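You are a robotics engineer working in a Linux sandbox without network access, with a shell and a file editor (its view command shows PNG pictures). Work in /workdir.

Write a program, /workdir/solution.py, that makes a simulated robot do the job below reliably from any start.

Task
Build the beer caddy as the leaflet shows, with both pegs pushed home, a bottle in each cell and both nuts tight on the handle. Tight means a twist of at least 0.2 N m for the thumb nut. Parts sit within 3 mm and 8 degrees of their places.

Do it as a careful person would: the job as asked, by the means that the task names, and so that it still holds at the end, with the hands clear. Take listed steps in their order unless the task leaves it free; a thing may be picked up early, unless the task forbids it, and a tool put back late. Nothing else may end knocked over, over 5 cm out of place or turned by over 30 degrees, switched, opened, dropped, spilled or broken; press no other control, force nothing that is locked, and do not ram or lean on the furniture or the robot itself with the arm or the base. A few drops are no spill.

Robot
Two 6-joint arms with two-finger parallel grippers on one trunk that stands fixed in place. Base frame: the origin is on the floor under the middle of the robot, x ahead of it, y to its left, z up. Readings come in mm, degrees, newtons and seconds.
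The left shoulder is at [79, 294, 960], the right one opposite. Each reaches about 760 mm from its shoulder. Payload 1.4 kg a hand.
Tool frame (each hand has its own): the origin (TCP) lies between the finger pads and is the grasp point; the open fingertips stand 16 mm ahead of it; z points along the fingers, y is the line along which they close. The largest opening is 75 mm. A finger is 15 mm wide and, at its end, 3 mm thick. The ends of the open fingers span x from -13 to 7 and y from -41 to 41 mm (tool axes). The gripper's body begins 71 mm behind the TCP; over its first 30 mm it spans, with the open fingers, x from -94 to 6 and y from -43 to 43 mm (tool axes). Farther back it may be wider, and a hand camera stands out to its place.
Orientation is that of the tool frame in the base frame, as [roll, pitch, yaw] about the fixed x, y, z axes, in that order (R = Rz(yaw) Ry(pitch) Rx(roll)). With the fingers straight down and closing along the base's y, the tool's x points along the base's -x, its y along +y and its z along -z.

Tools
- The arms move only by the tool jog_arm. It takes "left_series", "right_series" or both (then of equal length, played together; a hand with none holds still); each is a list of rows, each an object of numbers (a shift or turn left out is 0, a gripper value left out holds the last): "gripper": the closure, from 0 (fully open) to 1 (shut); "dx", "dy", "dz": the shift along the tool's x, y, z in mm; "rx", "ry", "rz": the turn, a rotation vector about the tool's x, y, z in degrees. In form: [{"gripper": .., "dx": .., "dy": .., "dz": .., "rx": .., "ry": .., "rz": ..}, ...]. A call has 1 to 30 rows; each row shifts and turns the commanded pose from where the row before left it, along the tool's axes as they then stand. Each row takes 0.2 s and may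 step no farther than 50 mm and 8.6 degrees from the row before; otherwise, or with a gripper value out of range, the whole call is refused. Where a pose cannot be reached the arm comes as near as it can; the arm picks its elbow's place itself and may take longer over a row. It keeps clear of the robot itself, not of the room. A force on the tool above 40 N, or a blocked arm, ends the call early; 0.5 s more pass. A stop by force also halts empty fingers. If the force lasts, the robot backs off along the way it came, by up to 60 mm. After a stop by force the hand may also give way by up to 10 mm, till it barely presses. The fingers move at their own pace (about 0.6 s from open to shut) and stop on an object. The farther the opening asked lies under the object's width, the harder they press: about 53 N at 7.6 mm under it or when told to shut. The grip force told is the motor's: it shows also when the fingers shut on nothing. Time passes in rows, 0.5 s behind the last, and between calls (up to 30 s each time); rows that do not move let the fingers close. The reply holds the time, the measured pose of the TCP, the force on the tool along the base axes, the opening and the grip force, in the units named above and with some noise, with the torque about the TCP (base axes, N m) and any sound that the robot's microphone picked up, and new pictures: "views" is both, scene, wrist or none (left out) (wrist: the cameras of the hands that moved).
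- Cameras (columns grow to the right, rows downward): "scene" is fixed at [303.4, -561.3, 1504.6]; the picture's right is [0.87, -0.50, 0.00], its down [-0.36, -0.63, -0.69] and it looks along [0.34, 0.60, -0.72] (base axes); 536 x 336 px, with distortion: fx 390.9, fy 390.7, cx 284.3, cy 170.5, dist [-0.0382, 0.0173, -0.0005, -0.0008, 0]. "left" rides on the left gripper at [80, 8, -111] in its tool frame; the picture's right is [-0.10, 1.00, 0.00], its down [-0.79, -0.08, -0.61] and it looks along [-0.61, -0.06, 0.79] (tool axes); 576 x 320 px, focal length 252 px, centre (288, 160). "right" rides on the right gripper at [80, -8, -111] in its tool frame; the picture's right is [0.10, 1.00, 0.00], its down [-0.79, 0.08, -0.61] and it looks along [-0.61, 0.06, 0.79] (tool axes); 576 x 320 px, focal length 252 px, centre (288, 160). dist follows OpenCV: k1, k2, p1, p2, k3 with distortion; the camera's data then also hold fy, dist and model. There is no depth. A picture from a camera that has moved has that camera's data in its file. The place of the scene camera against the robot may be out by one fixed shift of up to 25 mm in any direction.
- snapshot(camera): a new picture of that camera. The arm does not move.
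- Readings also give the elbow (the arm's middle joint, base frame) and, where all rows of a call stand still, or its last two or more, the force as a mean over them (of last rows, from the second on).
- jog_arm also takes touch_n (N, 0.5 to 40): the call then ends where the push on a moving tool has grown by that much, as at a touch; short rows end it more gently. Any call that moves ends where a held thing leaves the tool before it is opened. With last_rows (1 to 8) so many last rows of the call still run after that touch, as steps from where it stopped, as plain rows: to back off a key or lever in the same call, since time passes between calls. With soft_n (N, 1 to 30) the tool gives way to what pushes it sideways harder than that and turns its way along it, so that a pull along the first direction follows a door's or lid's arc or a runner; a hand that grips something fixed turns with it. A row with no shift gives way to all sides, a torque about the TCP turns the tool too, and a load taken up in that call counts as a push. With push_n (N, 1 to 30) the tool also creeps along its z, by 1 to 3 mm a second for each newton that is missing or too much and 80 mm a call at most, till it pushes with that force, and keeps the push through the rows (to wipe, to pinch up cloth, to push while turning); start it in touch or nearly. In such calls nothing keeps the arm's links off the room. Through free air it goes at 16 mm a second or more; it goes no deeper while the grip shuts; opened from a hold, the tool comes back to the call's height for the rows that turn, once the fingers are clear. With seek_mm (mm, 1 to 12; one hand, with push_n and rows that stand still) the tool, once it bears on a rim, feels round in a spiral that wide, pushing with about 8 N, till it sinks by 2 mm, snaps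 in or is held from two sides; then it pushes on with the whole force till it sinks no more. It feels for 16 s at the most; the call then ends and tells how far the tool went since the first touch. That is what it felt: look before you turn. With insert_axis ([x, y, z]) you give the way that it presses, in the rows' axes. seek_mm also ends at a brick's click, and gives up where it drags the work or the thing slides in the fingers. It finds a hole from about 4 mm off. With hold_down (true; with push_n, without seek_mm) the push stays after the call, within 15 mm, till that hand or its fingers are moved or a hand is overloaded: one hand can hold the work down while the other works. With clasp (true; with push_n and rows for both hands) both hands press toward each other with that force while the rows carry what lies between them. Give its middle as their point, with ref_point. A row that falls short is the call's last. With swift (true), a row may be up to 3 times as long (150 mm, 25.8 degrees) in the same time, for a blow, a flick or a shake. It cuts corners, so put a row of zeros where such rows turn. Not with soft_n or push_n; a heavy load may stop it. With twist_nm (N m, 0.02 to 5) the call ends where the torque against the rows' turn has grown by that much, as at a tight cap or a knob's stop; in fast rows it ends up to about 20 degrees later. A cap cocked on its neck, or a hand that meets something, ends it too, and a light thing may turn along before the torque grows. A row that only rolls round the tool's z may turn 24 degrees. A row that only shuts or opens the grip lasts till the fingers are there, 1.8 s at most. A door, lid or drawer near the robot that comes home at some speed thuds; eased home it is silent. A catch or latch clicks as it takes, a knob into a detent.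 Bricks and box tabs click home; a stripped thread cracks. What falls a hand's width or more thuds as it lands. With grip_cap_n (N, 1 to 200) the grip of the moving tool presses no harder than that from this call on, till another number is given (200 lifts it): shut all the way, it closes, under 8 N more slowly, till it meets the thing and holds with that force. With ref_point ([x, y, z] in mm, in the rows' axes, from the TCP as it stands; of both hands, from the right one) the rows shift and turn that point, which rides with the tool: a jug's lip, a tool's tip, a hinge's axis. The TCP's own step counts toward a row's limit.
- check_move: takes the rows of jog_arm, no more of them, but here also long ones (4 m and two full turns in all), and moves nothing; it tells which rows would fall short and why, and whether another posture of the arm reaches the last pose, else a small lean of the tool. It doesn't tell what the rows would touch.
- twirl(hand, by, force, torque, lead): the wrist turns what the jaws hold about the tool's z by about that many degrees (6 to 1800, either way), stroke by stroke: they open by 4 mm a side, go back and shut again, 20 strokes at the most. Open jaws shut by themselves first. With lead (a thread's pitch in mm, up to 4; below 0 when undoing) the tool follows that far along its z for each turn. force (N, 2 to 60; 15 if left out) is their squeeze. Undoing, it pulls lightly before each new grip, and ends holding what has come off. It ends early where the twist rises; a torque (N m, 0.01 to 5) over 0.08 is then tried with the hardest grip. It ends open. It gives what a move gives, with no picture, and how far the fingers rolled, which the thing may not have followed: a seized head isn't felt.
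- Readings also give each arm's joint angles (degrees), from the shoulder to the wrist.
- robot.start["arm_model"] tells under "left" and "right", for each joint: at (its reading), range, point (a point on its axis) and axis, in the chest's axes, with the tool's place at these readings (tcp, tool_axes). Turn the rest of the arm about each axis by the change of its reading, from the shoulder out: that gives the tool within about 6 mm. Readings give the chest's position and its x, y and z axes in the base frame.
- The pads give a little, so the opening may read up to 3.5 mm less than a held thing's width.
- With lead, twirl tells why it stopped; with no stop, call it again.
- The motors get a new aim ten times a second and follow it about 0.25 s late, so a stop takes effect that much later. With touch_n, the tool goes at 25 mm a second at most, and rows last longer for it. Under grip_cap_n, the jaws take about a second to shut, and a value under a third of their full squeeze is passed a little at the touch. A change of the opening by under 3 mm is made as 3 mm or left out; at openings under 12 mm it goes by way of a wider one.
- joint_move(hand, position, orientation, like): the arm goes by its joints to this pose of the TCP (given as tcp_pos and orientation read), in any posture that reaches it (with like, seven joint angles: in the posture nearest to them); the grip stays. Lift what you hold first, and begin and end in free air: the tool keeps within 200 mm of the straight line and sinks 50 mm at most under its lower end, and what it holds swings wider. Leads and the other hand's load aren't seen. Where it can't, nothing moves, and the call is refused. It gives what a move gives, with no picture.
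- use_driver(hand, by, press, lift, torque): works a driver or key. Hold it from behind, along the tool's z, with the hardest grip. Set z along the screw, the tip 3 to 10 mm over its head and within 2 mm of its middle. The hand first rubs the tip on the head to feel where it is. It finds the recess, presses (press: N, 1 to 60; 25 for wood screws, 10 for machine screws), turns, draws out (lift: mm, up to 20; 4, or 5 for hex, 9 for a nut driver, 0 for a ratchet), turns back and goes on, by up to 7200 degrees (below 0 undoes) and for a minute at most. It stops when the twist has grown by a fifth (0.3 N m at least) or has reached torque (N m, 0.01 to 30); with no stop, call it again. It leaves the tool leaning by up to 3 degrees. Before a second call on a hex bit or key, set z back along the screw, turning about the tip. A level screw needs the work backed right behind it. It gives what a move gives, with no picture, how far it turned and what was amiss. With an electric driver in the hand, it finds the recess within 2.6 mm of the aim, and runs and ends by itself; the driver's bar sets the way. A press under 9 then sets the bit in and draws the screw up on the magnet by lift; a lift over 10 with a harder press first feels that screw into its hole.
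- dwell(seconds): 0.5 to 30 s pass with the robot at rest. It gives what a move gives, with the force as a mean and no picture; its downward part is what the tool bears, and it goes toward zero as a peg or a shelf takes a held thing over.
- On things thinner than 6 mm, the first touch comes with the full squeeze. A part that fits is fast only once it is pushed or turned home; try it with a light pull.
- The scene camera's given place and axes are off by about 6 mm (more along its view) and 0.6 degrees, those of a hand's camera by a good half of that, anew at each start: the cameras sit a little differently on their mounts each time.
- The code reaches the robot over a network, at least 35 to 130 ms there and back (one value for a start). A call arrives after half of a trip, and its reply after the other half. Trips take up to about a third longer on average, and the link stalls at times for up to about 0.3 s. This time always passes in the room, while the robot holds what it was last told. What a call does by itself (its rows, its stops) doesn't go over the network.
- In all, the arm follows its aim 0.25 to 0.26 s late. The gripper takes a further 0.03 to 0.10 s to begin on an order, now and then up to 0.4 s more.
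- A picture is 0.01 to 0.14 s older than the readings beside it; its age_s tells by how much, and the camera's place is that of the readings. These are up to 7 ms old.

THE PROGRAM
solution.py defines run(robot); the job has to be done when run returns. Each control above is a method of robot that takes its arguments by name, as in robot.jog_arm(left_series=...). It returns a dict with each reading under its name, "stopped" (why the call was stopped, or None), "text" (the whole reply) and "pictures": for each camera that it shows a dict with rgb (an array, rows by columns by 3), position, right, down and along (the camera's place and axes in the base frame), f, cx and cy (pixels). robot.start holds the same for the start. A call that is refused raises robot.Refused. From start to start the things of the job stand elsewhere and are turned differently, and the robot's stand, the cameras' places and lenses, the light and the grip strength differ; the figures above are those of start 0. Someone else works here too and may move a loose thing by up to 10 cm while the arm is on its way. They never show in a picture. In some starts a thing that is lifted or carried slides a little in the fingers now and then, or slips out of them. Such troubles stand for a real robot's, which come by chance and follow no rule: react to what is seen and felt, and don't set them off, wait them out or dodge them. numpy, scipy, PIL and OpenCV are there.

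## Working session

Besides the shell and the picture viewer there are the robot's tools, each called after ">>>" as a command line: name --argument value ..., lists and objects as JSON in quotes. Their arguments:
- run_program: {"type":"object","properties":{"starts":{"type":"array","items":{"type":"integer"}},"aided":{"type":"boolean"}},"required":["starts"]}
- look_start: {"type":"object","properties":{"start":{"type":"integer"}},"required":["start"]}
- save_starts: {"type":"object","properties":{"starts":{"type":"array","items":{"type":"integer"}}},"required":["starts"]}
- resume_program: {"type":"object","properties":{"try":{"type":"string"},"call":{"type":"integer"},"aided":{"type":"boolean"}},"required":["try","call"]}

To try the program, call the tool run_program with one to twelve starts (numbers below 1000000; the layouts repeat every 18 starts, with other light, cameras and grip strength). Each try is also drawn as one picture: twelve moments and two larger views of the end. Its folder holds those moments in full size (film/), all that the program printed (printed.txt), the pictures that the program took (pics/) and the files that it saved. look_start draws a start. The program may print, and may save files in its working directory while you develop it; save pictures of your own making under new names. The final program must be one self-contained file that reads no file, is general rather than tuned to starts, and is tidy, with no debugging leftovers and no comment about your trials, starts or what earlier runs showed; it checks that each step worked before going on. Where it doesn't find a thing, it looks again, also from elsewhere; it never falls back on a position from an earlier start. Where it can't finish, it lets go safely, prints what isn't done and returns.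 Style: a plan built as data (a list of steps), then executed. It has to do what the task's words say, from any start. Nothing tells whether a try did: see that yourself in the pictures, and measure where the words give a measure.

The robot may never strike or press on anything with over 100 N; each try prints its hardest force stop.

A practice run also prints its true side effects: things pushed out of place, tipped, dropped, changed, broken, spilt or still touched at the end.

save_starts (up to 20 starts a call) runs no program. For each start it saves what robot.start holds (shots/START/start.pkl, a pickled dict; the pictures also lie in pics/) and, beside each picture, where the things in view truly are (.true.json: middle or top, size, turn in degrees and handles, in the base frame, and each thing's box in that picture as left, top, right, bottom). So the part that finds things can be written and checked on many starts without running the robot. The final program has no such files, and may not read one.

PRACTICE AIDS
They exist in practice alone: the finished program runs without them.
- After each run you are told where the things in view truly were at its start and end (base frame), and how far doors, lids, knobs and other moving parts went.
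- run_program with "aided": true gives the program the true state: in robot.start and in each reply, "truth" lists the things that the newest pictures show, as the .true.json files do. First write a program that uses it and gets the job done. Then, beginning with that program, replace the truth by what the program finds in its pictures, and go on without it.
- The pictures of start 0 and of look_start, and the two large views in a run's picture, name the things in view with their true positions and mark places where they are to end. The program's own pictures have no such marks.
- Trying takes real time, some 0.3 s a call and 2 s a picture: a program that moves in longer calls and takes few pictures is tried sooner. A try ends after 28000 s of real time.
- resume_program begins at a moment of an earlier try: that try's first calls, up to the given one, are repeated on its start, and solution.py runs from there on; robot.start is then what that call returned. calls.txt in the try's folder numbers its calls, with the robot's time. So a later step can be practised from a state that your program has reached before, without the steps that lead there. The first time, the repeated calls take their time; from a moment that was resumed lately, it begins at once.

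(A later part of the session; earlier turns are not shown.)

```bash
cd /workdir && ls && wc src/*.py && cat src/pa_fitting.py
```

```text
__pycache__
an1.py
armmodel.py
base0.py
build.py
cal1.pkl
cal1.py
cal2.pkl
cal2.py
cal3.py
cal_shapes.py
core.py
crop.py
dev
e50.py
e51.py
e60.py
e61.py
ed.py
f1.py
f2.py
f3.py
f4.py
g1.py
g2.py
g3.py
g4.py
g5.py
g6.py
g7.py
g8.py
k1.py
k2.py
k3.py
k4.py
k5.py
k6.py
k7.py
kin0.py
lay.py
lg.sh
m2.py
m3.py
m4.py
m5.py
m6.py
m7.py
m8.py
mk
mock.py
mont.py
pics
res.sh
runs
sh.py
sh2.py
shots
solution.py
src
src_034
src_036
start0
t1.py
t2.py
t3.py
t4.py
t5.py
t6.py
t7.py
t8.py
t9.py
tr.py
u1.py
u10.py
u11.py
u12.py
u13.py
u14.py
u15.py
u2.py
u3.py
u4.py
u5.py
u6.py
u7.py
u8.py
u9.py
up.py
v
   198    818   5867 src/p1_geometry.py
   207   1133   9786 src/p2_shapes.py
   211   1406  11842 src/p3_sight.py
   236   1288  11866 src/p4_world.py
   237   1560  12463 src/p5_finding.py
   292   1950  16227 src/p6_planning.py
   172   1135   9294 src/p7_motion.py
   317   2561  18357 src/p8_handling.py
   292   1582  14863 src/p9_bench.py
   266   1865  15129 src/pa_fitting.py
   112    567   5436 src/pb_finishing.py
    34    205   1675 src/pc_plan.py
  2574  16070 132805 total


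# ---------------------------------------------------------------- leading parts into their seats

# How a part is led in. It goes corner first: lead is that corner. profile has rows of (mm still to go,
# dip of the x side, dip of the y side, yaw), from where it is let go back to where it sets out;
# gates are where it may catch on a rim; force (N) is the last push that it gets.
Course = namedtuple("Course", "lead profile gates force", defaults=[0.5])
COURSES = {
    "end board": Course((6, 40, 0), [(0, 0, 0, 0), (8, 0, 0, 0), (17, 6, 3, 0), (40, 6, 3, 0)], (20,)),
    "peg": Course((0, 0, 0), [(0, 0, 0, 0), (58, 0, 0, 0)], (38, 18), 2.0),
    "slat": Course((64.5, 4, 0), [(0, 0, 0, 0), (70, 0, 0, 0), (79, 1.5, 7, 0), (104, 1.5, 7, 0)], (84,)),
    "notched divider": Course((59.5, 3, 0), [(0, 0, 0, 0), (1, 0, 0, 0), (6, 1.2, 7, 0), (14, 1.2, 7, 0),
                                             (66, 1.2, 0, 0), (76, 1.2, 0, 16), (100, 1.2, 0, 16)], (80, 8)),
    "forked divider": Course((0, 3, 32), [(23, 0, 5.5, 0), (69, 0, 5.5, 0), (80, 0, 5.5, 28), (100, 0, 5.5, 46)], (64, 32)),
    "bottle": Course((27, 0, 0), [(0, 0, 0, 0), (54, 0, 0, 0), (62, 3, 0, 0), (92, 3, 0, 0)], (72, 64)),
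    "handle": Course((66, 0, 0), [(0, 0, 0, 0), (14, 0, 0, 0), (23, 2.5, 0, 0), (52, 2.5, 0, 0)], (32, 26)),
    "nut": Course((0, 0, 0), [(9, 0, 0, 0), (36, 0, 0, 0)], (16,)),
}
MATTERS = {"peg": [1, 1, 1, 0, 0, 0], "nut": [1, 1, 1, 0.3, 0.3, 0], "bottle": [0.6, 0.6, 0.6, 0.6, 0.6, 0]}
LEEWAY = {"peg": 2.2, "nut": 15, "bottle": 2.8}  # mm by which these may be off their places once they are let go
# How these may shift and turn in their seats, along the floor's axes.
PLAY = {"peg": [0.3, 0.3, 0.3, 5, 0.7, 0.5], "notched divider": [0.3, 0.3, 0.3, 0.3, 3, 0.3], "bottle": spread(1, tilt=0.3)}
WOBBLE = np.array([0.15, 0.15, 0.03, 0.15, 0.5, 0.1])  # of a board in its mortise, along its own axes


class Way:
    """The poses, in the floor's frame, through which a part goes to its seat."""

    def __init__(self, seat, pose, signs=(1, 1, 1)):
        self.seat, self.home, self.signs, self.course = seat, pose, np.array(signs), COURSES[seat.kind]
        self.lead = np.array(self.course.lead) * [*signs[:2], 1]
        self.levels, *self.angles = np.array(self.course.profile, float).T
        self.start, self.end = self.levels[-1], self.levels[0]
        self.strays = np.zeros((2, 3))  # how far the rim at each gate stands off its place

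    def pose(self, togo, shift=np.zeros(3), swing=0.0):
        dip_x, dip_y, yaw = self.signs * [np.interp(togo, self.levels, column) for column in self.angles]
        dipped = frame(self.lead, rot("z", swing) @ rot("y", dip_x) @ rot("x", -dip_y)) @ frame(-self.lead)
        stray = self.strays[sum(togo < gate - 4.5 for gate in self.course.gates[:-1])]
        return shifted(self.home @ flat(0, 0, 0, yaw) @ dipped, shift + stray - togo * self.seat.way)

    def togo(self, pose):
        return float((apply(self.home, self.lead) - apply(pose, self.lead)) @ self.seat.way)


class Fitter(Bench):
    """Brings parts to the caddy and fits them."""

    def on_floor(self, thing):
        return inv(self.world.pose(self.floor)) @ self.world.pose(thing)

    def tool_to(self, thing, pose):
        """The tool's pose that has a held thing at a pose in the floor's frame."""
        return self.world.pose(self.floor) @ pose @ inv(thing.pose)

    def occupant(self, seat):
        """The part that has been put on a seat, if any."""
        return next((thing for thing in members(self.world, self.floor)[1:]
                     if thing.kind == seat.kind and norm(thing.pose[:2, 3] - seat.pose[:2, 3]) < 30), None)

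    def touched(self, mm=0.7):
        """Allows that a touch has shifted the caddy and rocked its boards."""
        for floor in self.world.all("floor"):
            unsettle(self.world, floor, mm)
        for board in self.world.all("end board"):
            if board.seat:
                self.world.loosen(board, WOBBLE * min(mm / 0.7, 1), self.world.pose(board))

    def aim_at_studs(self, way):
        """Leads a way to the tips of the studs as they stand, since the boards may lean."""
        tips = [apply(board.pose, (0, 0, 237)) for board in self.world.all("end board")]
        tips.sort(key=lambda tip: norm(tip - apply(way.home, way.lead)))
        way.strays = np.array([(x - np.copysign(66, x), y, 0) for x, y, _ in tips])

    def best_way(self, hand, thing, seat):
        """Of the like ways in which a held thing may go in, the one that leaves the arm most room."""
        world, room = self.world, gripper_room(self.world, hand, seat.kind)
        home = on_caddy(room, world.pose(self.floor), seat, inv(thing.pose), 1.0).pose
        if home is None:
            raise NoWay(f"the {hand} hand can't bring the {seat.kind} to its place as it holds it")

        def cost(way):
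            joints = [world.joints_to(hand, self.tool_to(thing, way.pose(togo))) for togo in way.levels]
            return sum(4 / max(joint_room(q) + 2, 0.1) + 6 / max(room.clearance(q) + 2, 0.1) for q in joints)

        return min((Way(seat, home, signs) for signs in itertools.product((1, -1), repeat=3)), key=cost)

    def doubt_of(self, thing, point):
        """How far off (mm) a thing may stand from where it is thought to be on the caddy; also what counts in that."""
        weights = np.array([1, 1, 0.6, 0.3, 0.3, 0.8]) * MATTERS.get(thing.kind, 1)
        return np.sqrt(np.diag(self.world.doubt(thing, self.floor, point)) @ weights ** 2 / 3), weights

    def watch(self, hand, thing, way):
        """Looks until it is known closely how a held thing stands to the caddy; gives the hand that sees it best."""
        world, eye = self.world, hand
        tools = [self.tool_to(thing, way.pose(togo)) for togo in (way.seat.entry, way.end)]
        others = [world.joints[hand]] + [world.joints_to(hand, tool) for tool in tools + [backed(tools[-1])]]
        self.look(hand, [thing])
        for _ in range(4):
            point = apply(world.pose(thing), way.lead)
            doubt, weights = self.doubt_of(thing, point)
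            if doubt < 0.3:
                break
            eye = other(hand)
            views = Outlook(world, eye, others=others).on_pair(thing, members(world, self.floor), point, weights)
            self.view_from(eye, views, [thing])
        return eye

    def lead_to(self, hand, thing, way, togo, free=True):
        """Moves a held thing along its way, without force."""
        levels = np.linspace(way.togo(self.on_floor(thing)), togo, 5)[1:]
        self.arms.line(hand, *(self.tool_to(thing, way.pose(level)) for level in levels), mm=6, free=free)

    def press(self, hand, thing, way, steps):
        """Leads a held thing through steps of (mm to go, shift, swing, force); gives how far it has yet to go."""
        world, turn = self.world, self.world.pose(self.floor)[:3, :3]
        point = thing.pose[:3, 3]
        joints = [world.joints_to(hand, self.tool_to(thing, way.pose(*step[:3]))) for step in steps]
        self.arms.send({hand: self.arms.steer(hand, joints, [(point, turn @ step[3]) for step in steps])[0]})
        return way.togo(self.on_floor(thing))

    def lead_in(self, hand, thing, way):
        """Advances a held thing, feeling round wherever it catches; tells whether it got to its place."""
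        seat, still = way.seat, np.zeros(3)
        across = np.linalg.svd(seat.way[None])[2][1:]
        togo, stride, effort = way.togo(self.on_floor(thing)), 4.0, 0
        while effort < 6 and togo > way.end + 2:
            goal = max([togo - stride, way.end - 1.5] + [gate - 4 for gate in way.course.gates if gate < togo - 1])
            if effort == 0:
                levels = np.linspace(togo, goal, int((togo - goal) / 3) + 3)[1:]
                steps = [(level, still, 0, 0.5 * seat.way) for level in levels]
            else:
                goal, force = togo - 2, (1 + 0.3 * effort) * seat.way
                steps = [(goal, 0.6 * effort * side, 0.4 * effort * np.sin(0.3 * turn), force + 0.25 * effort * side)
                         for turn in range(1, 21) for side in [ring(1, 8)[turn % 8] @ across]]
                steps += [(goal, still, 0, force)]
            before, togo = togo, self.press(hand, thing, way, steps + steps[-1:])
            went = before - togo > max(0.5 * (before - goal), 2 if effort else 0)
            stride, effort = min(2 * stride, 20) if went and togo < goal + 2.5 else 4.0, 0 if went else effort + 1
        if togo < way.end + 3:  # it may have dropped in while it was still dipped
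            self.press(hand, thing, way, [(way.end - 0.5, still, 0, way.course.force * seat.way)] * 3)
        return togo < way.end + 3

    def fit(self, hand, thing, seat):
        """Carries a held thing to its seat, lines it up by eye and leads it in."""
        world, arms = self.world, self.arms
        way = self.best_way(hand, thing, seat)
        tools = [self.tool_to(thing, way.pose(togo)) for togo in (way.start, seat.entry, way.end)]
        self.reach(hand, tools + [backed(tools[-1])])
        for _ in range(3):
            world.loosen(thing, SLID, arms.tool(hand))
            eye = self.watch(hand, thing, way)
            for gap in (8, 3):
                self.lead_to(hand, thing, way, seat.entry + gap)
                self.look(eye, [thing])
                if seat.kind in ("handle", "nut"):
                    self.aim_at_studs(way)
            arms.settle(hand, self.tool_to(thing, way.pose(seat.entry + 2)), 0.8)
            done = self.lead_in(hand, thing, way)
            self.touched()
            world.loosen(thing, SLID, arms.tool(hand))
            self.look(eye, [thing])
            if done and way.togo(self.on_floor(thing)) < way.end + 4:
                return way
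            self.lead_to(hand, thing, way, way.start, free=False)
        raise Changed(f"the {thing.kind} does not go into its place")

    def leave(self, hand, thing, way):
        """Opens the fingers on a thing that is at its seat."""
        self.world.put(thing, self.floor, way.pose(way.end) if thing.kind == "nut" else way.home, spread(0.3))
        thing.seat = way.seat
        self.release(hand, thing.kind)

    def centre(self, hand, bottle, way):
        """Lifts a bottle that stands between the open fingers over to the middle of its cell, if it is off it.

        Only while a bottle stands free does its cap tell where its foot is."""
        world, arms = self.world, self.arms
        for _ in range(3):
            world.loosen(bottle, 1.5 * ON_BENCH)
            for eye in HANDS:
                self.look(eye, [bottle])
            log('   centre',bottle.pose[:3,3]-way.home[:3,3])
            if norm((bottle.pose - way.home)[:2, 3]) < 1.9:
                return
            world.attach(bottle, world.tool[hand])
            bottle.seat = None
            arms.grip(hand, 0)
            arms.settle(hand, self.tool_to(bottle, way.pose(3)), 0.5, 4)
            self.lead_to(hand, bottle, way, -1, free=False)
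            self.leave(hand, bottle, way)

    def sits(self, thing, seat, within=None):
        """Looks until it has seen where a part on the caddy lies; tells whether that is so near to its seat.

        Each further round of looks starts afresh, from better viewpoints and with more doubt."""
        within, middle = within or LEEWAY.get(thing.kind, 2.5), thing.shape.corners.mean(0) * UP
        play, found = PLAY.get(thing.kind, spread(0.3, z=0.3, tilt=0.7, yaw=0.3)), []
        for doubt in (0, within / 2, within / 2 + 8):
            self.world.put(thing, self.floor, short_of(seat, doubt) if doubt else thing.pose,
                           play + (doubt or 0.5 + within / 5) * np.abs([*seat.way, 0, 0, 0]))
            scores = [(0, 1e-6)]
            for eye in HANDS:
                scores.append(self.look(self.face(thing, eye) if doubt else eye, [thing]).get(thing, (0, 0)))
            agreements, outline = np.array(scores).T
            agreement = np.average(agreements, weights=outline)
            log('   sits',thing.kind,np.array(scores[1:]).ravel(),apply(thing.pose, middle) - apply(seat.pose, middle),difference(seat.pose,thing.pose)[1])
            if outline.sum() > 8 and agreement > 0.48:
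                if norm(apply(thing.pose, middle) - apply(seat.pose, middle)) < within:
                    return True
                found.append((agreement, thing.pose))
        if found:
            thing.pose = max(found, key=lambda entry: entry[0])[1]
            return False
        if outline.sum() > 15 and agreement < 0.25:
            self.lose(thing)
        raise Changed(f"the {thing.kind} is not seen at its place")

    def free_hands(self, kept=None):
        """Sets down what the hands hold, except a part of the kind to be kept."""
        for thing in filter(None, map(self.world.held, HANDS)):
            if thing.kind != kept:
                self.park(thing)

    def fetch(self, seats):
        """Takes a part for the first of the seats, or the one that sits badly in it; gives the hand that has it.

        Loose things are put out of its way, and the caddy is moved if need be."""
        world, seat = self.world, seats[0]
        for _ in range(12):
            self.find(seat.kind)
            site, misfits = world.pose(self.floor), list(filter(None, [self.occupant(seat)]))
            things = misfits or stock(world, seat.kind)
            moves = moves_to(world, seat, site, things, ignore=misfits)
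            if moves and not moves[0].take.blockers + moves[0].give.blockers:
                self.take(moves[0])
                return moves[0].hand
            uses = moves_to(world, seat, site, [None], ignore=things)
            if moves:
                tools = moves[0].take.tools + moves[0].give.tools
                self.park((moves[0].take.blockers + moves[0].give.blockers)[0], arm_space(self.world, moves[0].hand, seat.kind, tools))
            elif uses and is_loose(things[0]):
                things.sort(key=lambda thing: norm(world.pose(thing)[:2, 3] - arm_base(uses[0].hand)[:2]))
                self.park(max(things, key=lambda thing: within_grasp(world, thing)), uses=uses)
            else:
                self.move_caddy(seats)
        raise NoWay(f"no way was found to bring the {seat.kind} to its place")

    def add(self, seats):
        """Fits a part to the first of the seats, unless one sits there as it should."""
        world, seat = self.world, seats[0]
        if self.occupant(seat) and self.sits(self.occupant(seat), seat):
            return
        if seat.through:
            self.add([seat.through, *seats])
        self.free_hands(None if self.occupant(seat) else seat.kind)
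        hand = next((hand for hand in HANDS if world.held(hand)), None) or self.fetch(seats)
        thing = world.held(hand)
        way = self.fit(hand, thing, seat)
        self.leave(hand, thing, way)
        if thing.kind == "bottle":
            self.centre(hand, thing, way)
        self.arms.withdraw(hand)
        if not self.sits(thing, seat):
            raise Changed(f"the {thing.kind} sits badly")
```

```bash
cd /workdir && cat src/pb_finishing.py src/pc_plan.py
```

```text
# ---------------------------------------------------------------- the pegs, the nuts, and coping with mishaps

TIGHT = 0.2  # N m; a nut counts as tight once the twists read on it exceed this by as much again in all


class Builder(Fitter):
    """Adds the steps that are more than fitting one part."""

    def turn_round(self, seats):
        """Turns the caddy end for end, so that the right hand gets at the other peg's hole."""
        if self.occupant(PEG_SEAT):
            self.rename_ends()
        self.move_caddy(seats[:5], seats[5:])

    def lock(self, seats):
        """Fits the near peg and makes sure of the far one; if that has crept out, the caddy is turned round for it."""
        self.add(seats)
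        far = self.occupant(FAR_PEG_SEAT)
        if not (far and self.sits(far, FAR_PEG_SEAT)):
            self.turn_round(seats)
            raise Changed("the other peg is no longer home")

    def turn_nut(self, hand, nut, tools):
        """Leads the shut hand through the poses of a stroke, a few at a time; yields the twist (N m) each time.

        It shows both in the torque reading and in how far the soft wrist trails. The pads soon roll
        off a tight nut, so a stroke begins with single poses and ends once they have."""
        world, arms = self.world, self.arms
        down = apply(inv(tools[0]), world.pose(nut)[:3, 3]), -1.5 * UP
        for part in np.split(tools, [1, 2, 3, *range(4, len(tools) - 1, 3)])[1:]:
            if not holds("nut", world.opening[hand]):
                return
            joints = [world.joints_to(hand, tool) for tool in [*part, part[-1]]]
            try:
                arms.send({hand: arms.steer(hand, joints, [down] * len(joints))[0]})
            except Stopped:
                return
            trailing = STIFFNESS[5] * (difference(part[-1], arms.tool(hand))[1][2] - 0.6)
            log('      twist %.2f %.2f'%(trailing,arms.reply[hand + "_ft_torque"][2]),arms.force(hand),difference(part[-1], arms.tool(hand))[0],world.opening[hand])
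            yield (trailing + arms.reply[hand + "_ft_torque"][2]) / 2

    def tighten(self, seats):
        """Turns a nut down its stud, stroke by stroke, until it is tight on the handle."""
        world, arms, nut = self.world, self.arms, self.occupant(seats[0])
        stroke, opening = stroke_round(world, nut), HANDLING["nut"].width + HANDLING["nut"].play
        if stroke is None:
            self.move_caddy(seats)
            raise Changed("no hand could turn the nut")
        hand, grip, turns = stroke
        hole = world.all("handle")[0].pose @ inv(HANDLE_SEAT.pose)
        hole = min((apply(hole, seat.pose[:3, 3]) for seat in NUT_SEATS), key=lambda place: norm(place - nut.pose[:3, 3]))
        world.put(nut, self.floor, flat(*hole[:2], nut.pose[2, 3]), spread(0.3, z=1.0, tilt=0.5))
        log('stroke',hand,tilt_of(grip),turns)

        def tools(step=7.2):
            return [flat(*world.pose(nut)[:3, 3], turn) @ grip for turn in np.arange(turns[0], turns[-1] - 1, -step)]

        self.reach(hand, [backed(tools()[0], 25)] + tools(30), opening)
        surplus = 0.0
        for count in range(60):
            for mm in (15, 0)[count > 0:]:
                world.loosen(nut, [0, 0, 0.5, 0, 0, 0])
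                self.look(hand, [nut])
                arms.settle(hand, backed(tools()[0], mm), 1.5, 2)
            log('   nut',self.on_floor(nut)[:3,3],difference(tools(10)[0], arms.tool(hand))[0])
            arms.grip(hand, 0)
            for twist in self.turn_nut(hand, nut, tools()):
                surplus += max(twist - TIGHT, 0)
                if surplus > TIGHT:
                    break
            arms.grip(hand, opening)
            self.touched(0.3)
            if surplus > TIGHT:
                arms.withdraw(hand)
                if self.sits(nut, seats[0], 3.0):
                    return
                raise Changed("the nut has seized above the handle")
            reached = np.argmin([norm(difference(tool, arms.tool(hand))[1]) for tool in tools(8)])
            arms.follow(hand, [world.joints_to(hand, tool) for tool in tools(8)[reached::-1]], free=False)
        raise Trouble("the nut does not get tight")

    def recover(self, kind=None):
        """After a mishap: draws the hands back, looks afresh and sets down what is not of the kind needed next."""
        for hand in HANDS:
            self.check_grip(hand)
        self.touched(2.0)
        for hand in HANDS:
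            self.arms.withdraw(hand)
            self.look(hand)
        self.free_hands(kind)

    def carry_out(self, step, seats):
        """Does a step, trying again after each mishap and accepting less room; tells whether it is done."""
        for attempt in range(8):
            self.world.margin = max(4.0 - attempt, 1.0)
            try:
                if attempt:
                    self.recover(seats[0].kind if attempt % 3 else None)
                step.action(self, seats)
                return True
            except (Trouble, self.arms.robot.Refused) as trouble:
                print(f"{step.title}: {trouble}")
        return False

    def clear_hands(self):
        """Sets down what is still held and takes both hands away from the work."""
        for hand in HANDS:
            for action in (self.recover, functools.partial(self.rest, hand)):
                with contextlib.suppress(Trouble, self.arms.robot.Refused):
                    action()


# ---------------------------------------------------------------- the plan

# A step: its title, what does it, and the seats that it serves; the action also gets the seats of the later steps.
Step = namedtuple("Step", "title action seats")
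PLAN = [
    Step("slide the floor within reach of both arms", lambda builder, seats: builder.move_caddy(seats[:3], seats[3:]), []),
    *(Step("stand an end board in the floor", Builder.add, [seat]) for seat in BOARD_SEATS),
    Step("push the first peg home", Builder.add, [PEG_SEAT]),
    Step("turn the caddy round", Builder.turn_round, []),
    Step("push the second peg home", Builder.lock, [PEG_SEAT]),
    *(Step("slide a slat into the grooves", Builder.add, [seat]) for seat in SLAT_SEATS),
    Step("stand the notched divider in its slot", Builder.add, [NOTCHED_SEAT]),
    Step("cross it with the forked divider", Builder.add, [FORKED_SEAT]),
    *(Step("put a bottle into a cell", Builder.add, [seat]) for seat in BOTTLE_SEATS),
    Step("lay the handle over the studs", Builder.add, [HANDLE_SEAT]),
    *(Step("set a nut on its stud", Builder.add, [seat]) for seat in NUT_SEATS),
    *(Step("screw a nut tight", Builder.tighten, [seat]) for seat in NUT_SEATS),
    Step("make sure that the first nut is still tight", Builder.tighten, NUT_SEATS[:1]),
]


def seats_from(number):
    return [seat for step in PLAN[number:] for seat in step.seats]


def run(robot):
    builder = Builder(robot)
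    for number, step in enumerate(PLAN):
        if not builder.carry_out(step, seats_from(number)):
            print("Not done: " + "; ".join(step.title for step in PLAN[number:]))
            break
    builder.clear_hands()
```

```bash
cd /workdir && cat src/p9_bench.py
```

```text
# ---------------------------------------------------------------- work on the bench

GRIPPED = np.array([1.2, 0.25, 1.2, 0.4, 1.2, 0.4])  # doubt about a part in the fingers, along the tool's axes
# Points over the worktop that a search has to see: just above it, and as high as a bottle's cap.
GRID = np.mgrid[WORKTOP[0, 0] + 15:WORKTOP[1, 0]:28, WORKTOP[0, 1]:WORKTOP[1, 1]:28, 12:166:150].reshape(3, -1).T


class Bench:
    """Finds, takes, moves and sets down things."""

    def __init__(self, robot):
        self.arms = Arms(robot)
        self.world = self.arms.world
        self.unseen, self.vain_looks = np.ones(len(GRID)), 0
        self.site, self.reserved, self.uses = None, [], {}
        views = {hand: View(robot.start["pictures"][hand]) for hand in HANDS}
        for hand in HANDS:
            self.look(hand, view=views[hand])
        find_missing(self.world, "left", views["left"])

    @property
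    def floor(self):
        return self.world.all("floor")[0]

    def check_grip(self, hand):
        """Tells whether a hand has lost what it held."""
        thing = self.world.held(hand)
        lost = thing is not None and not holds(thing.kind, self.world.opening[hand])
        if lost:
            self.lose(thing)
        return lost

    def look(self, hand, watched=(), view=None):
        world = self.world
        if any([self.check_grip(holder) for holder in HANDS]):
            raise Changed("a part has slipped out of the fingers")
        scores = absorb(world, hand, view or self.arms.picture(hand), watched)
        if world.bench is not None:
            camera, points = world.pose(world.camera[hand]), apply(world.bench, GRID)
            nearness = np.minimum(300 / np.linalg.norm(points - camera[:3, 3], axis=1), 1) ** 2
            self.unseen *= 1 - 0.8 * nearness * Outlook(world, hand).shown(camera, points)
        return scores

    def go_to_any(self, hand, choices):
        """Goes to the first of some sets of joint angles to which there is a way; tells whether there was one."""
        for joints in choices[:16:5]:
            with contextlib.suppress(NoWay):
                self.arms.travel(hand, joints)
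                return True
        return False

    def view_from(self, hand, choices, watched=()):
        return self.look(hand, watched) if self.go_to_any(hand, choices) else {}

    def face(self, thing, eye=None):
        """Takes a hand to where it sees a thing well, by default the nearest free one; gives that hand."""
        world, point = self.world, apply(self.world.pose(thing), thing.shape.corners.mean(0))
        eye = eye or min(HANDS, key=lambda hand: (bool(world.held(hand)), norm(point - arm_base(hand))))
        self.go_to_any(eye, Outlook(world, eye).on_pair(thing, [self.floor], point, np.array([1, 1, 1, 0.3, 0.3, 0])))
        return eye

    def rest(self, hand):
        pose = frame((265, 320 * side_of(hand), 1050), pointing(-25 * side_of(hand), 18))
        joints = self.world.joints_to(hand, pose)
        if norm(joints - self.world.joints[hand]) > 8 and not self.world.held(hand):
            self.arms.travel(hand, joints)
            self.look(hand)

    def make_room(self, hand):
        """Takes the other arm out of the way; if this one hems it in, this one goes first."""
        try:
            self.rest(other(hand))
        except NoWay:
            self.arms.withdraw(hand)
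            self.rest(hand)
            self.rest(other(hand))

    def reach(self, hand, tools, opening=None):
        """Takes the tool to the first of some poses, with the other arm clear of them all."""
        world = self.world
        joints = [world.joints_to(hand, tool) for tool in tools]
        space = Room(world, hand, opening)
        passed = [*np.linspace(world.joints[hand], joints[0], 8), *joints]
        if min(space.gaps(angles)[space.other_arm].min() for angles in passed) < 30:
            self.make_room(hand)
        try:
            self.arms.travel(hand, joints[0], opening)
        except NoWay:
            self.make_room(hand)
            self.arms.travel(hand, joints[0], opening)

    def search(self, kinds):
        """Takes one more look for things of these kinds, at what has been seen least."""
        world = self.world
        points, known = apply(AHEAD if world.bench is None else world.bench, GRID), len(world.things)
        wanted = self.unseen * np.where(GRID[:, 2] > 100, "bottle" in kinds, kinds != ["bottle"])
        free = [hand for hand in HANDS if not world.held(hand)]
        weights = {hand: wanted * soft(side_of(hand) * points[:, 1] + 60, 50) for hand in free}
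        hand = max(free, key=lambda hand: weights[hand].sum() * world.random.uniform(0.6, 1))
        self.unseen **= 0.75
        self.view_from(hand, Outlook(world, hand).on_points(points, weights[hand] ** 2))
        self.vain_looks = (self.vain_looks + 1) * (len(world.things) <= known)

    def find(self, kind):
        """Looks about while parts are missing, longest for those that are needed now, and checks each new find."""
        world = self.world
        while True:
            kinds = [sought.members[-1][0] for sought in missing(world)]
            needed = {"end board", "floor", "bottle"} & set(kinds) or kind in kinds and not stock(world, kind)
            if kinds and self.vain_looks < (25 if needed else 10):
                self.search(kinds)
            elif needed:
                self.vain_looks = 0
                raise Trouble("not found: " + ", ".join(kinds))
            elif doubtful(world):
                thing = doubtful(world)[0]
                with contextlib.suppress(Changed):
                    self.confirm(self.face(thing), thing)
                thing.found_from = None
            else:
                return

    def lose(self, thing):
        """Gives up a thing's place; it will be looked for, first round where it was."""
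        away = np.linalg.norm(apply(self.world.bench, GRID)[:, :2] - self.world.pose(thing)[:2, 3], axis=1)
        self.unseen, self.vain_looks = np.maximum(self.unseen, 0.15 + np.exp(-(away / 120) ** 2)), 0
        if thing in self.world.things:
            self.world.things.remove(thing)

    def confirm(self, hand, thing):
        """Looks at a thing that is about to be taken, allowing that it may have been moved."""
        world, view = self.world, self.arms.picture(hand)
        loose = thing.parent is None
        for width in (1, 7):
            if loose:
                world.loosen(thing, ON_BENCH * [width, width, 1, 1, 1, 1.5 * width])
            agreement, outline = self.look(hand, [thing], view).get(thing, (1, 0))
            if thing in world.things and (agreement > min(0.44, (outline - 5) / 25) or not loose):
                return
            if thing not in world.things:
                break
        self.lose(thing)
        self.look(hand, view=view)
        raise Changed(f"the {thing.kind} is not where it was")

    def grasp(self, move):
        """Shuts the fingers on the thing of a move."""
        world, arms, hand, thing = self.world, self.arms, move.hand, move.thing
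        handling = HANDLING[thing.kind]
        turn = inv(world.pose(thing)) @ min(alike(thing.kind, world.pose(thing)),
                                            key=lambda pose: norm(difference(pose, move.take.pose)[1]))
        self.reach(hand, move.take.tools, handling.width + handling.play)
        for mm in (20, 0):
            self.confirm(hand, thing)
            tool = world.pose(thing) @ turn @ move.grip
            shift, twist = difference(move.take.tools[1], tool)
            if norm(shift) > 9 or norm(twist) > 9:
                raise Changed(f"the {thing.kind} has been moved")
            arms.line(hand, *([backed(tool, 42)] * (mm > 0)), backed(tool, mm), mm=8 if mm else 4, free=mm > 0)
        arms.settle(hand, tool, 2.0, 2)
        width = arms.grip(hand, 0)
        if not holds(thing.kind, width):
            arms.grip(hand, handling.width + handling.play)
            arms.line(hand, backed(arms.tool(hand), 45))
            raise Changed(f"the fingers shut to {width:.1f} mm instead of holding the {thing.kind}")
        return turn

    def take(self, move):
        """Takes a thing and lifts it free, or draws it out of its seat."""
        world, arms, hand, thing = self.world, self.arms, move.hand, move.thing
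        turn = self.grasp(move)
        shift, twist = difference(frame(), inv(arms.tool(hand)) @ world.pose(thing) @ turn @ move.grip)
        pose = frame(shift * [1, 0, 1], from_rotvec(twist * [0, 1, 0])) @ inv(move.grip)
        world.put(thing, world.tool[hand], pose, EXACT)
        world.loosen(thing, GRIPPED, arms.tool(hand))
        seat, thing.seat = thing.seat, None
        way = -(seat.entry + 10) * world.pose(self.floor)[:3, :3] @ seat.way if seat else HANDLING[thing.kind].rise * UP
        arms.line(hand, shifted(arms.tool(hand), way), mm=6, free=False)
        self.look(hand)

    def release(self, hand, kind):
        """Takes the strain off an arm and opens its fingers."""
        self.arms.follow(hand, [self.world.joints[hand]], free=False)
        self.arms.grip(hand, HANDLING[kind].width + HANDLING[kind].play)

    def let_go(self, hand, kind):
        self.release(hand, kind)
        self.arms.withdraw(hand)

    def set_down(self, move):
        world, arms, hand, thing = self.world, self.arms, move.hand, move.thing
        spot = move.give.pose
        self.reach(hand, [raised(spot, HANDLING[thing.kind].rise) @ inv(thing.pose), *move.give.tools])
        world.loosen(thing, SLID, arms.tool(hand))
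        self.look(hand)
        arms.line(hand, raised(spot, 8) @ inv(thing.pose), mm=8)
        arms.line(hand, raised(spot, -1.5) @ inv(thing.pose), mm=3, free=False)
        there = world.pose(thing)
        world.put(thing, None, flat(*there[:2, 3], spot[2, 3], yaw_of(there)), ON_BENCH * [3, 3, 1, 1, 1, 4])
        self.let_go(hand, thing.kind)
        self.look(hand, [thing])

    def park(self, thing, taboo=(), uses=None, depth=0):
        """Moves a thing out of the way, or to where one of the given moves can take it."""
        later, needed = uses or self.uses.get(thing.kind, []), uses is not None
        move = (parking_for(self.world, thing, self.reserved + list(taboo), later, needed, self.site)
                or parking_for(self.world, thing, taboo, later, needed, self.site))
        if move is None:
            if thing.parent is None:
                self.confirm(self.face(thing), thing)
                self.give_way(thing)
            raise NoWay(f"there is no place to which the {thing.kind} can be moved")
        if move.take and move.take.blockers and depth < 3:
            bodies = arm_space(self.world, move.hand, thing.kind, move.take.tools)
            return self.park(move.take.blockers[0], list(taboo) + bodies, depth=depth + 1)
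        if move.take:
            self.take(move)
        self.set_down(move)

    def give_way(self, thing):
        """Slides the caddy off a thing that it hems in, once no nearer approach has helped."""
        world, now = self.world, self.world.pose(self.floor)
        if world.margin > 1 or within_grasp(world, thing):
            return
        for site in (shifted(now, mm * rot("z", angle)[:, 0]) for mm in (50, 90) for angle in (0, 45, -45, 90, -90)):
            moves = slides_between(world, self.floor, now, site) if within_grasp(world, thing, site) else []
            if moves and not moves[0].take.blockers:
                return self.slide(moves[0])

    def reserve(self, site, seats):
        """Notes the space that the caddy and the hands will need, and the grips that suit its seats."""
        self.site, self.reserved, self.uses = site, [(SHAPES["turning space"], site)], {}
        for seat, moves in zip(seats, rehearse(self.world, self.floor, site, seats)):
            for move in moves[:1]:
                self.reserved += arm_space(self.world, move.hand, seat.kind, move.give.tools[::2] + move.take.tools[:2])
            self.uses[seat.kind] = sorted(self.uses.get(seat.kind, []) + moves[:4], key=lambda move: move.cost)

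    def rename_ends(self):
        """Turns the floor's frame end for end; nothing moves."""
        world, floor = self.world, self.floor
        parts = members(world, floor)[1:]
        for part in parts:
            world.attach(part, None)
        floor.pose = floor.pose @ flat(0, 0, 0, 180)
        for part in parts:
            world.attach(part, floor)

    def slide(self, move):
        """Slides the caddy along the path of a move."""
        world, arms, hand, floor = self.world, self.arms, move.hand, self.floor
        self.grasp(move)
        in_hand, path = inv(arms.tool(hand)) @ world.pose(floor), move.give.pose
        try:
            arms.drag(hand, [pose @ inv(path[0]) @ world.pose(floor) for pose in path[1:]], in_hand)
        finally:
            there = arms.tool(hand) @ in_hand
            flip = 180 * (move.thing is floor and yaw_of(there) < 0)
            world.put(floor, None, flat(*there[:2, 3], BENCH_Z, yaw_of(there) + flip), ON_BENCH * [4, 4, 1, 1, 1, 3])
            self.let_go(hand, move.thing.kind)
        self.look(hand)

    def slide_to(self, site):
        """Slides the caddy to a site; what lies in its path, or would be hemmed in by it, is moved first."""
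        world = self.world
        for _ in range(12):
            self.find("floor")
            moves = slides_between(world, self.floor, world.pose(self.floor), site)
            if not moves:
                break
            near = [thing for thing in filter(is_loose, world.things) if norm(thing.pose[:2, 3] - site[:2, 3]) < 220]
            blockers = moves[0].take.blockers or [
                thing for thing in near if not within_grasp(world, thing, site) and within_grasp(world, thing)]
            if not blockers:
                return self.slide(moves[0])
            taboo = arm_space(self.world, moves[0].hand, moves[0].thing.kind, moves[0].take.tools[::2])
            self.park(blockers[0], taboo + [(SHAPES["turning space"], pose) for pose in moves[0].give.pose])
        raise Changed("the caddy's path is not free")

    def move_caddy(self, seats, later=()):
        """Brings the caddy to where the arms can serve the next seats."""
        self.find("floor")
        route = route_to(self.world, self.floor, sites_for(self.world, self.floor, seats))
        if route is None:
            raise NoWay("there is no place for the caddy that the arms can reach")
        self.reserve(route[-1] if route else self.world.pose(self.floor), list(seats) + list(later))
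        for site in route:
            self.slide_to(site)
            shift, turn = difference(site, self.world.pose(self.floor))
            if norm(shift) > 30 or norm(turn) > 15:
                raise Changed("the caddy has not followed the hand")
```

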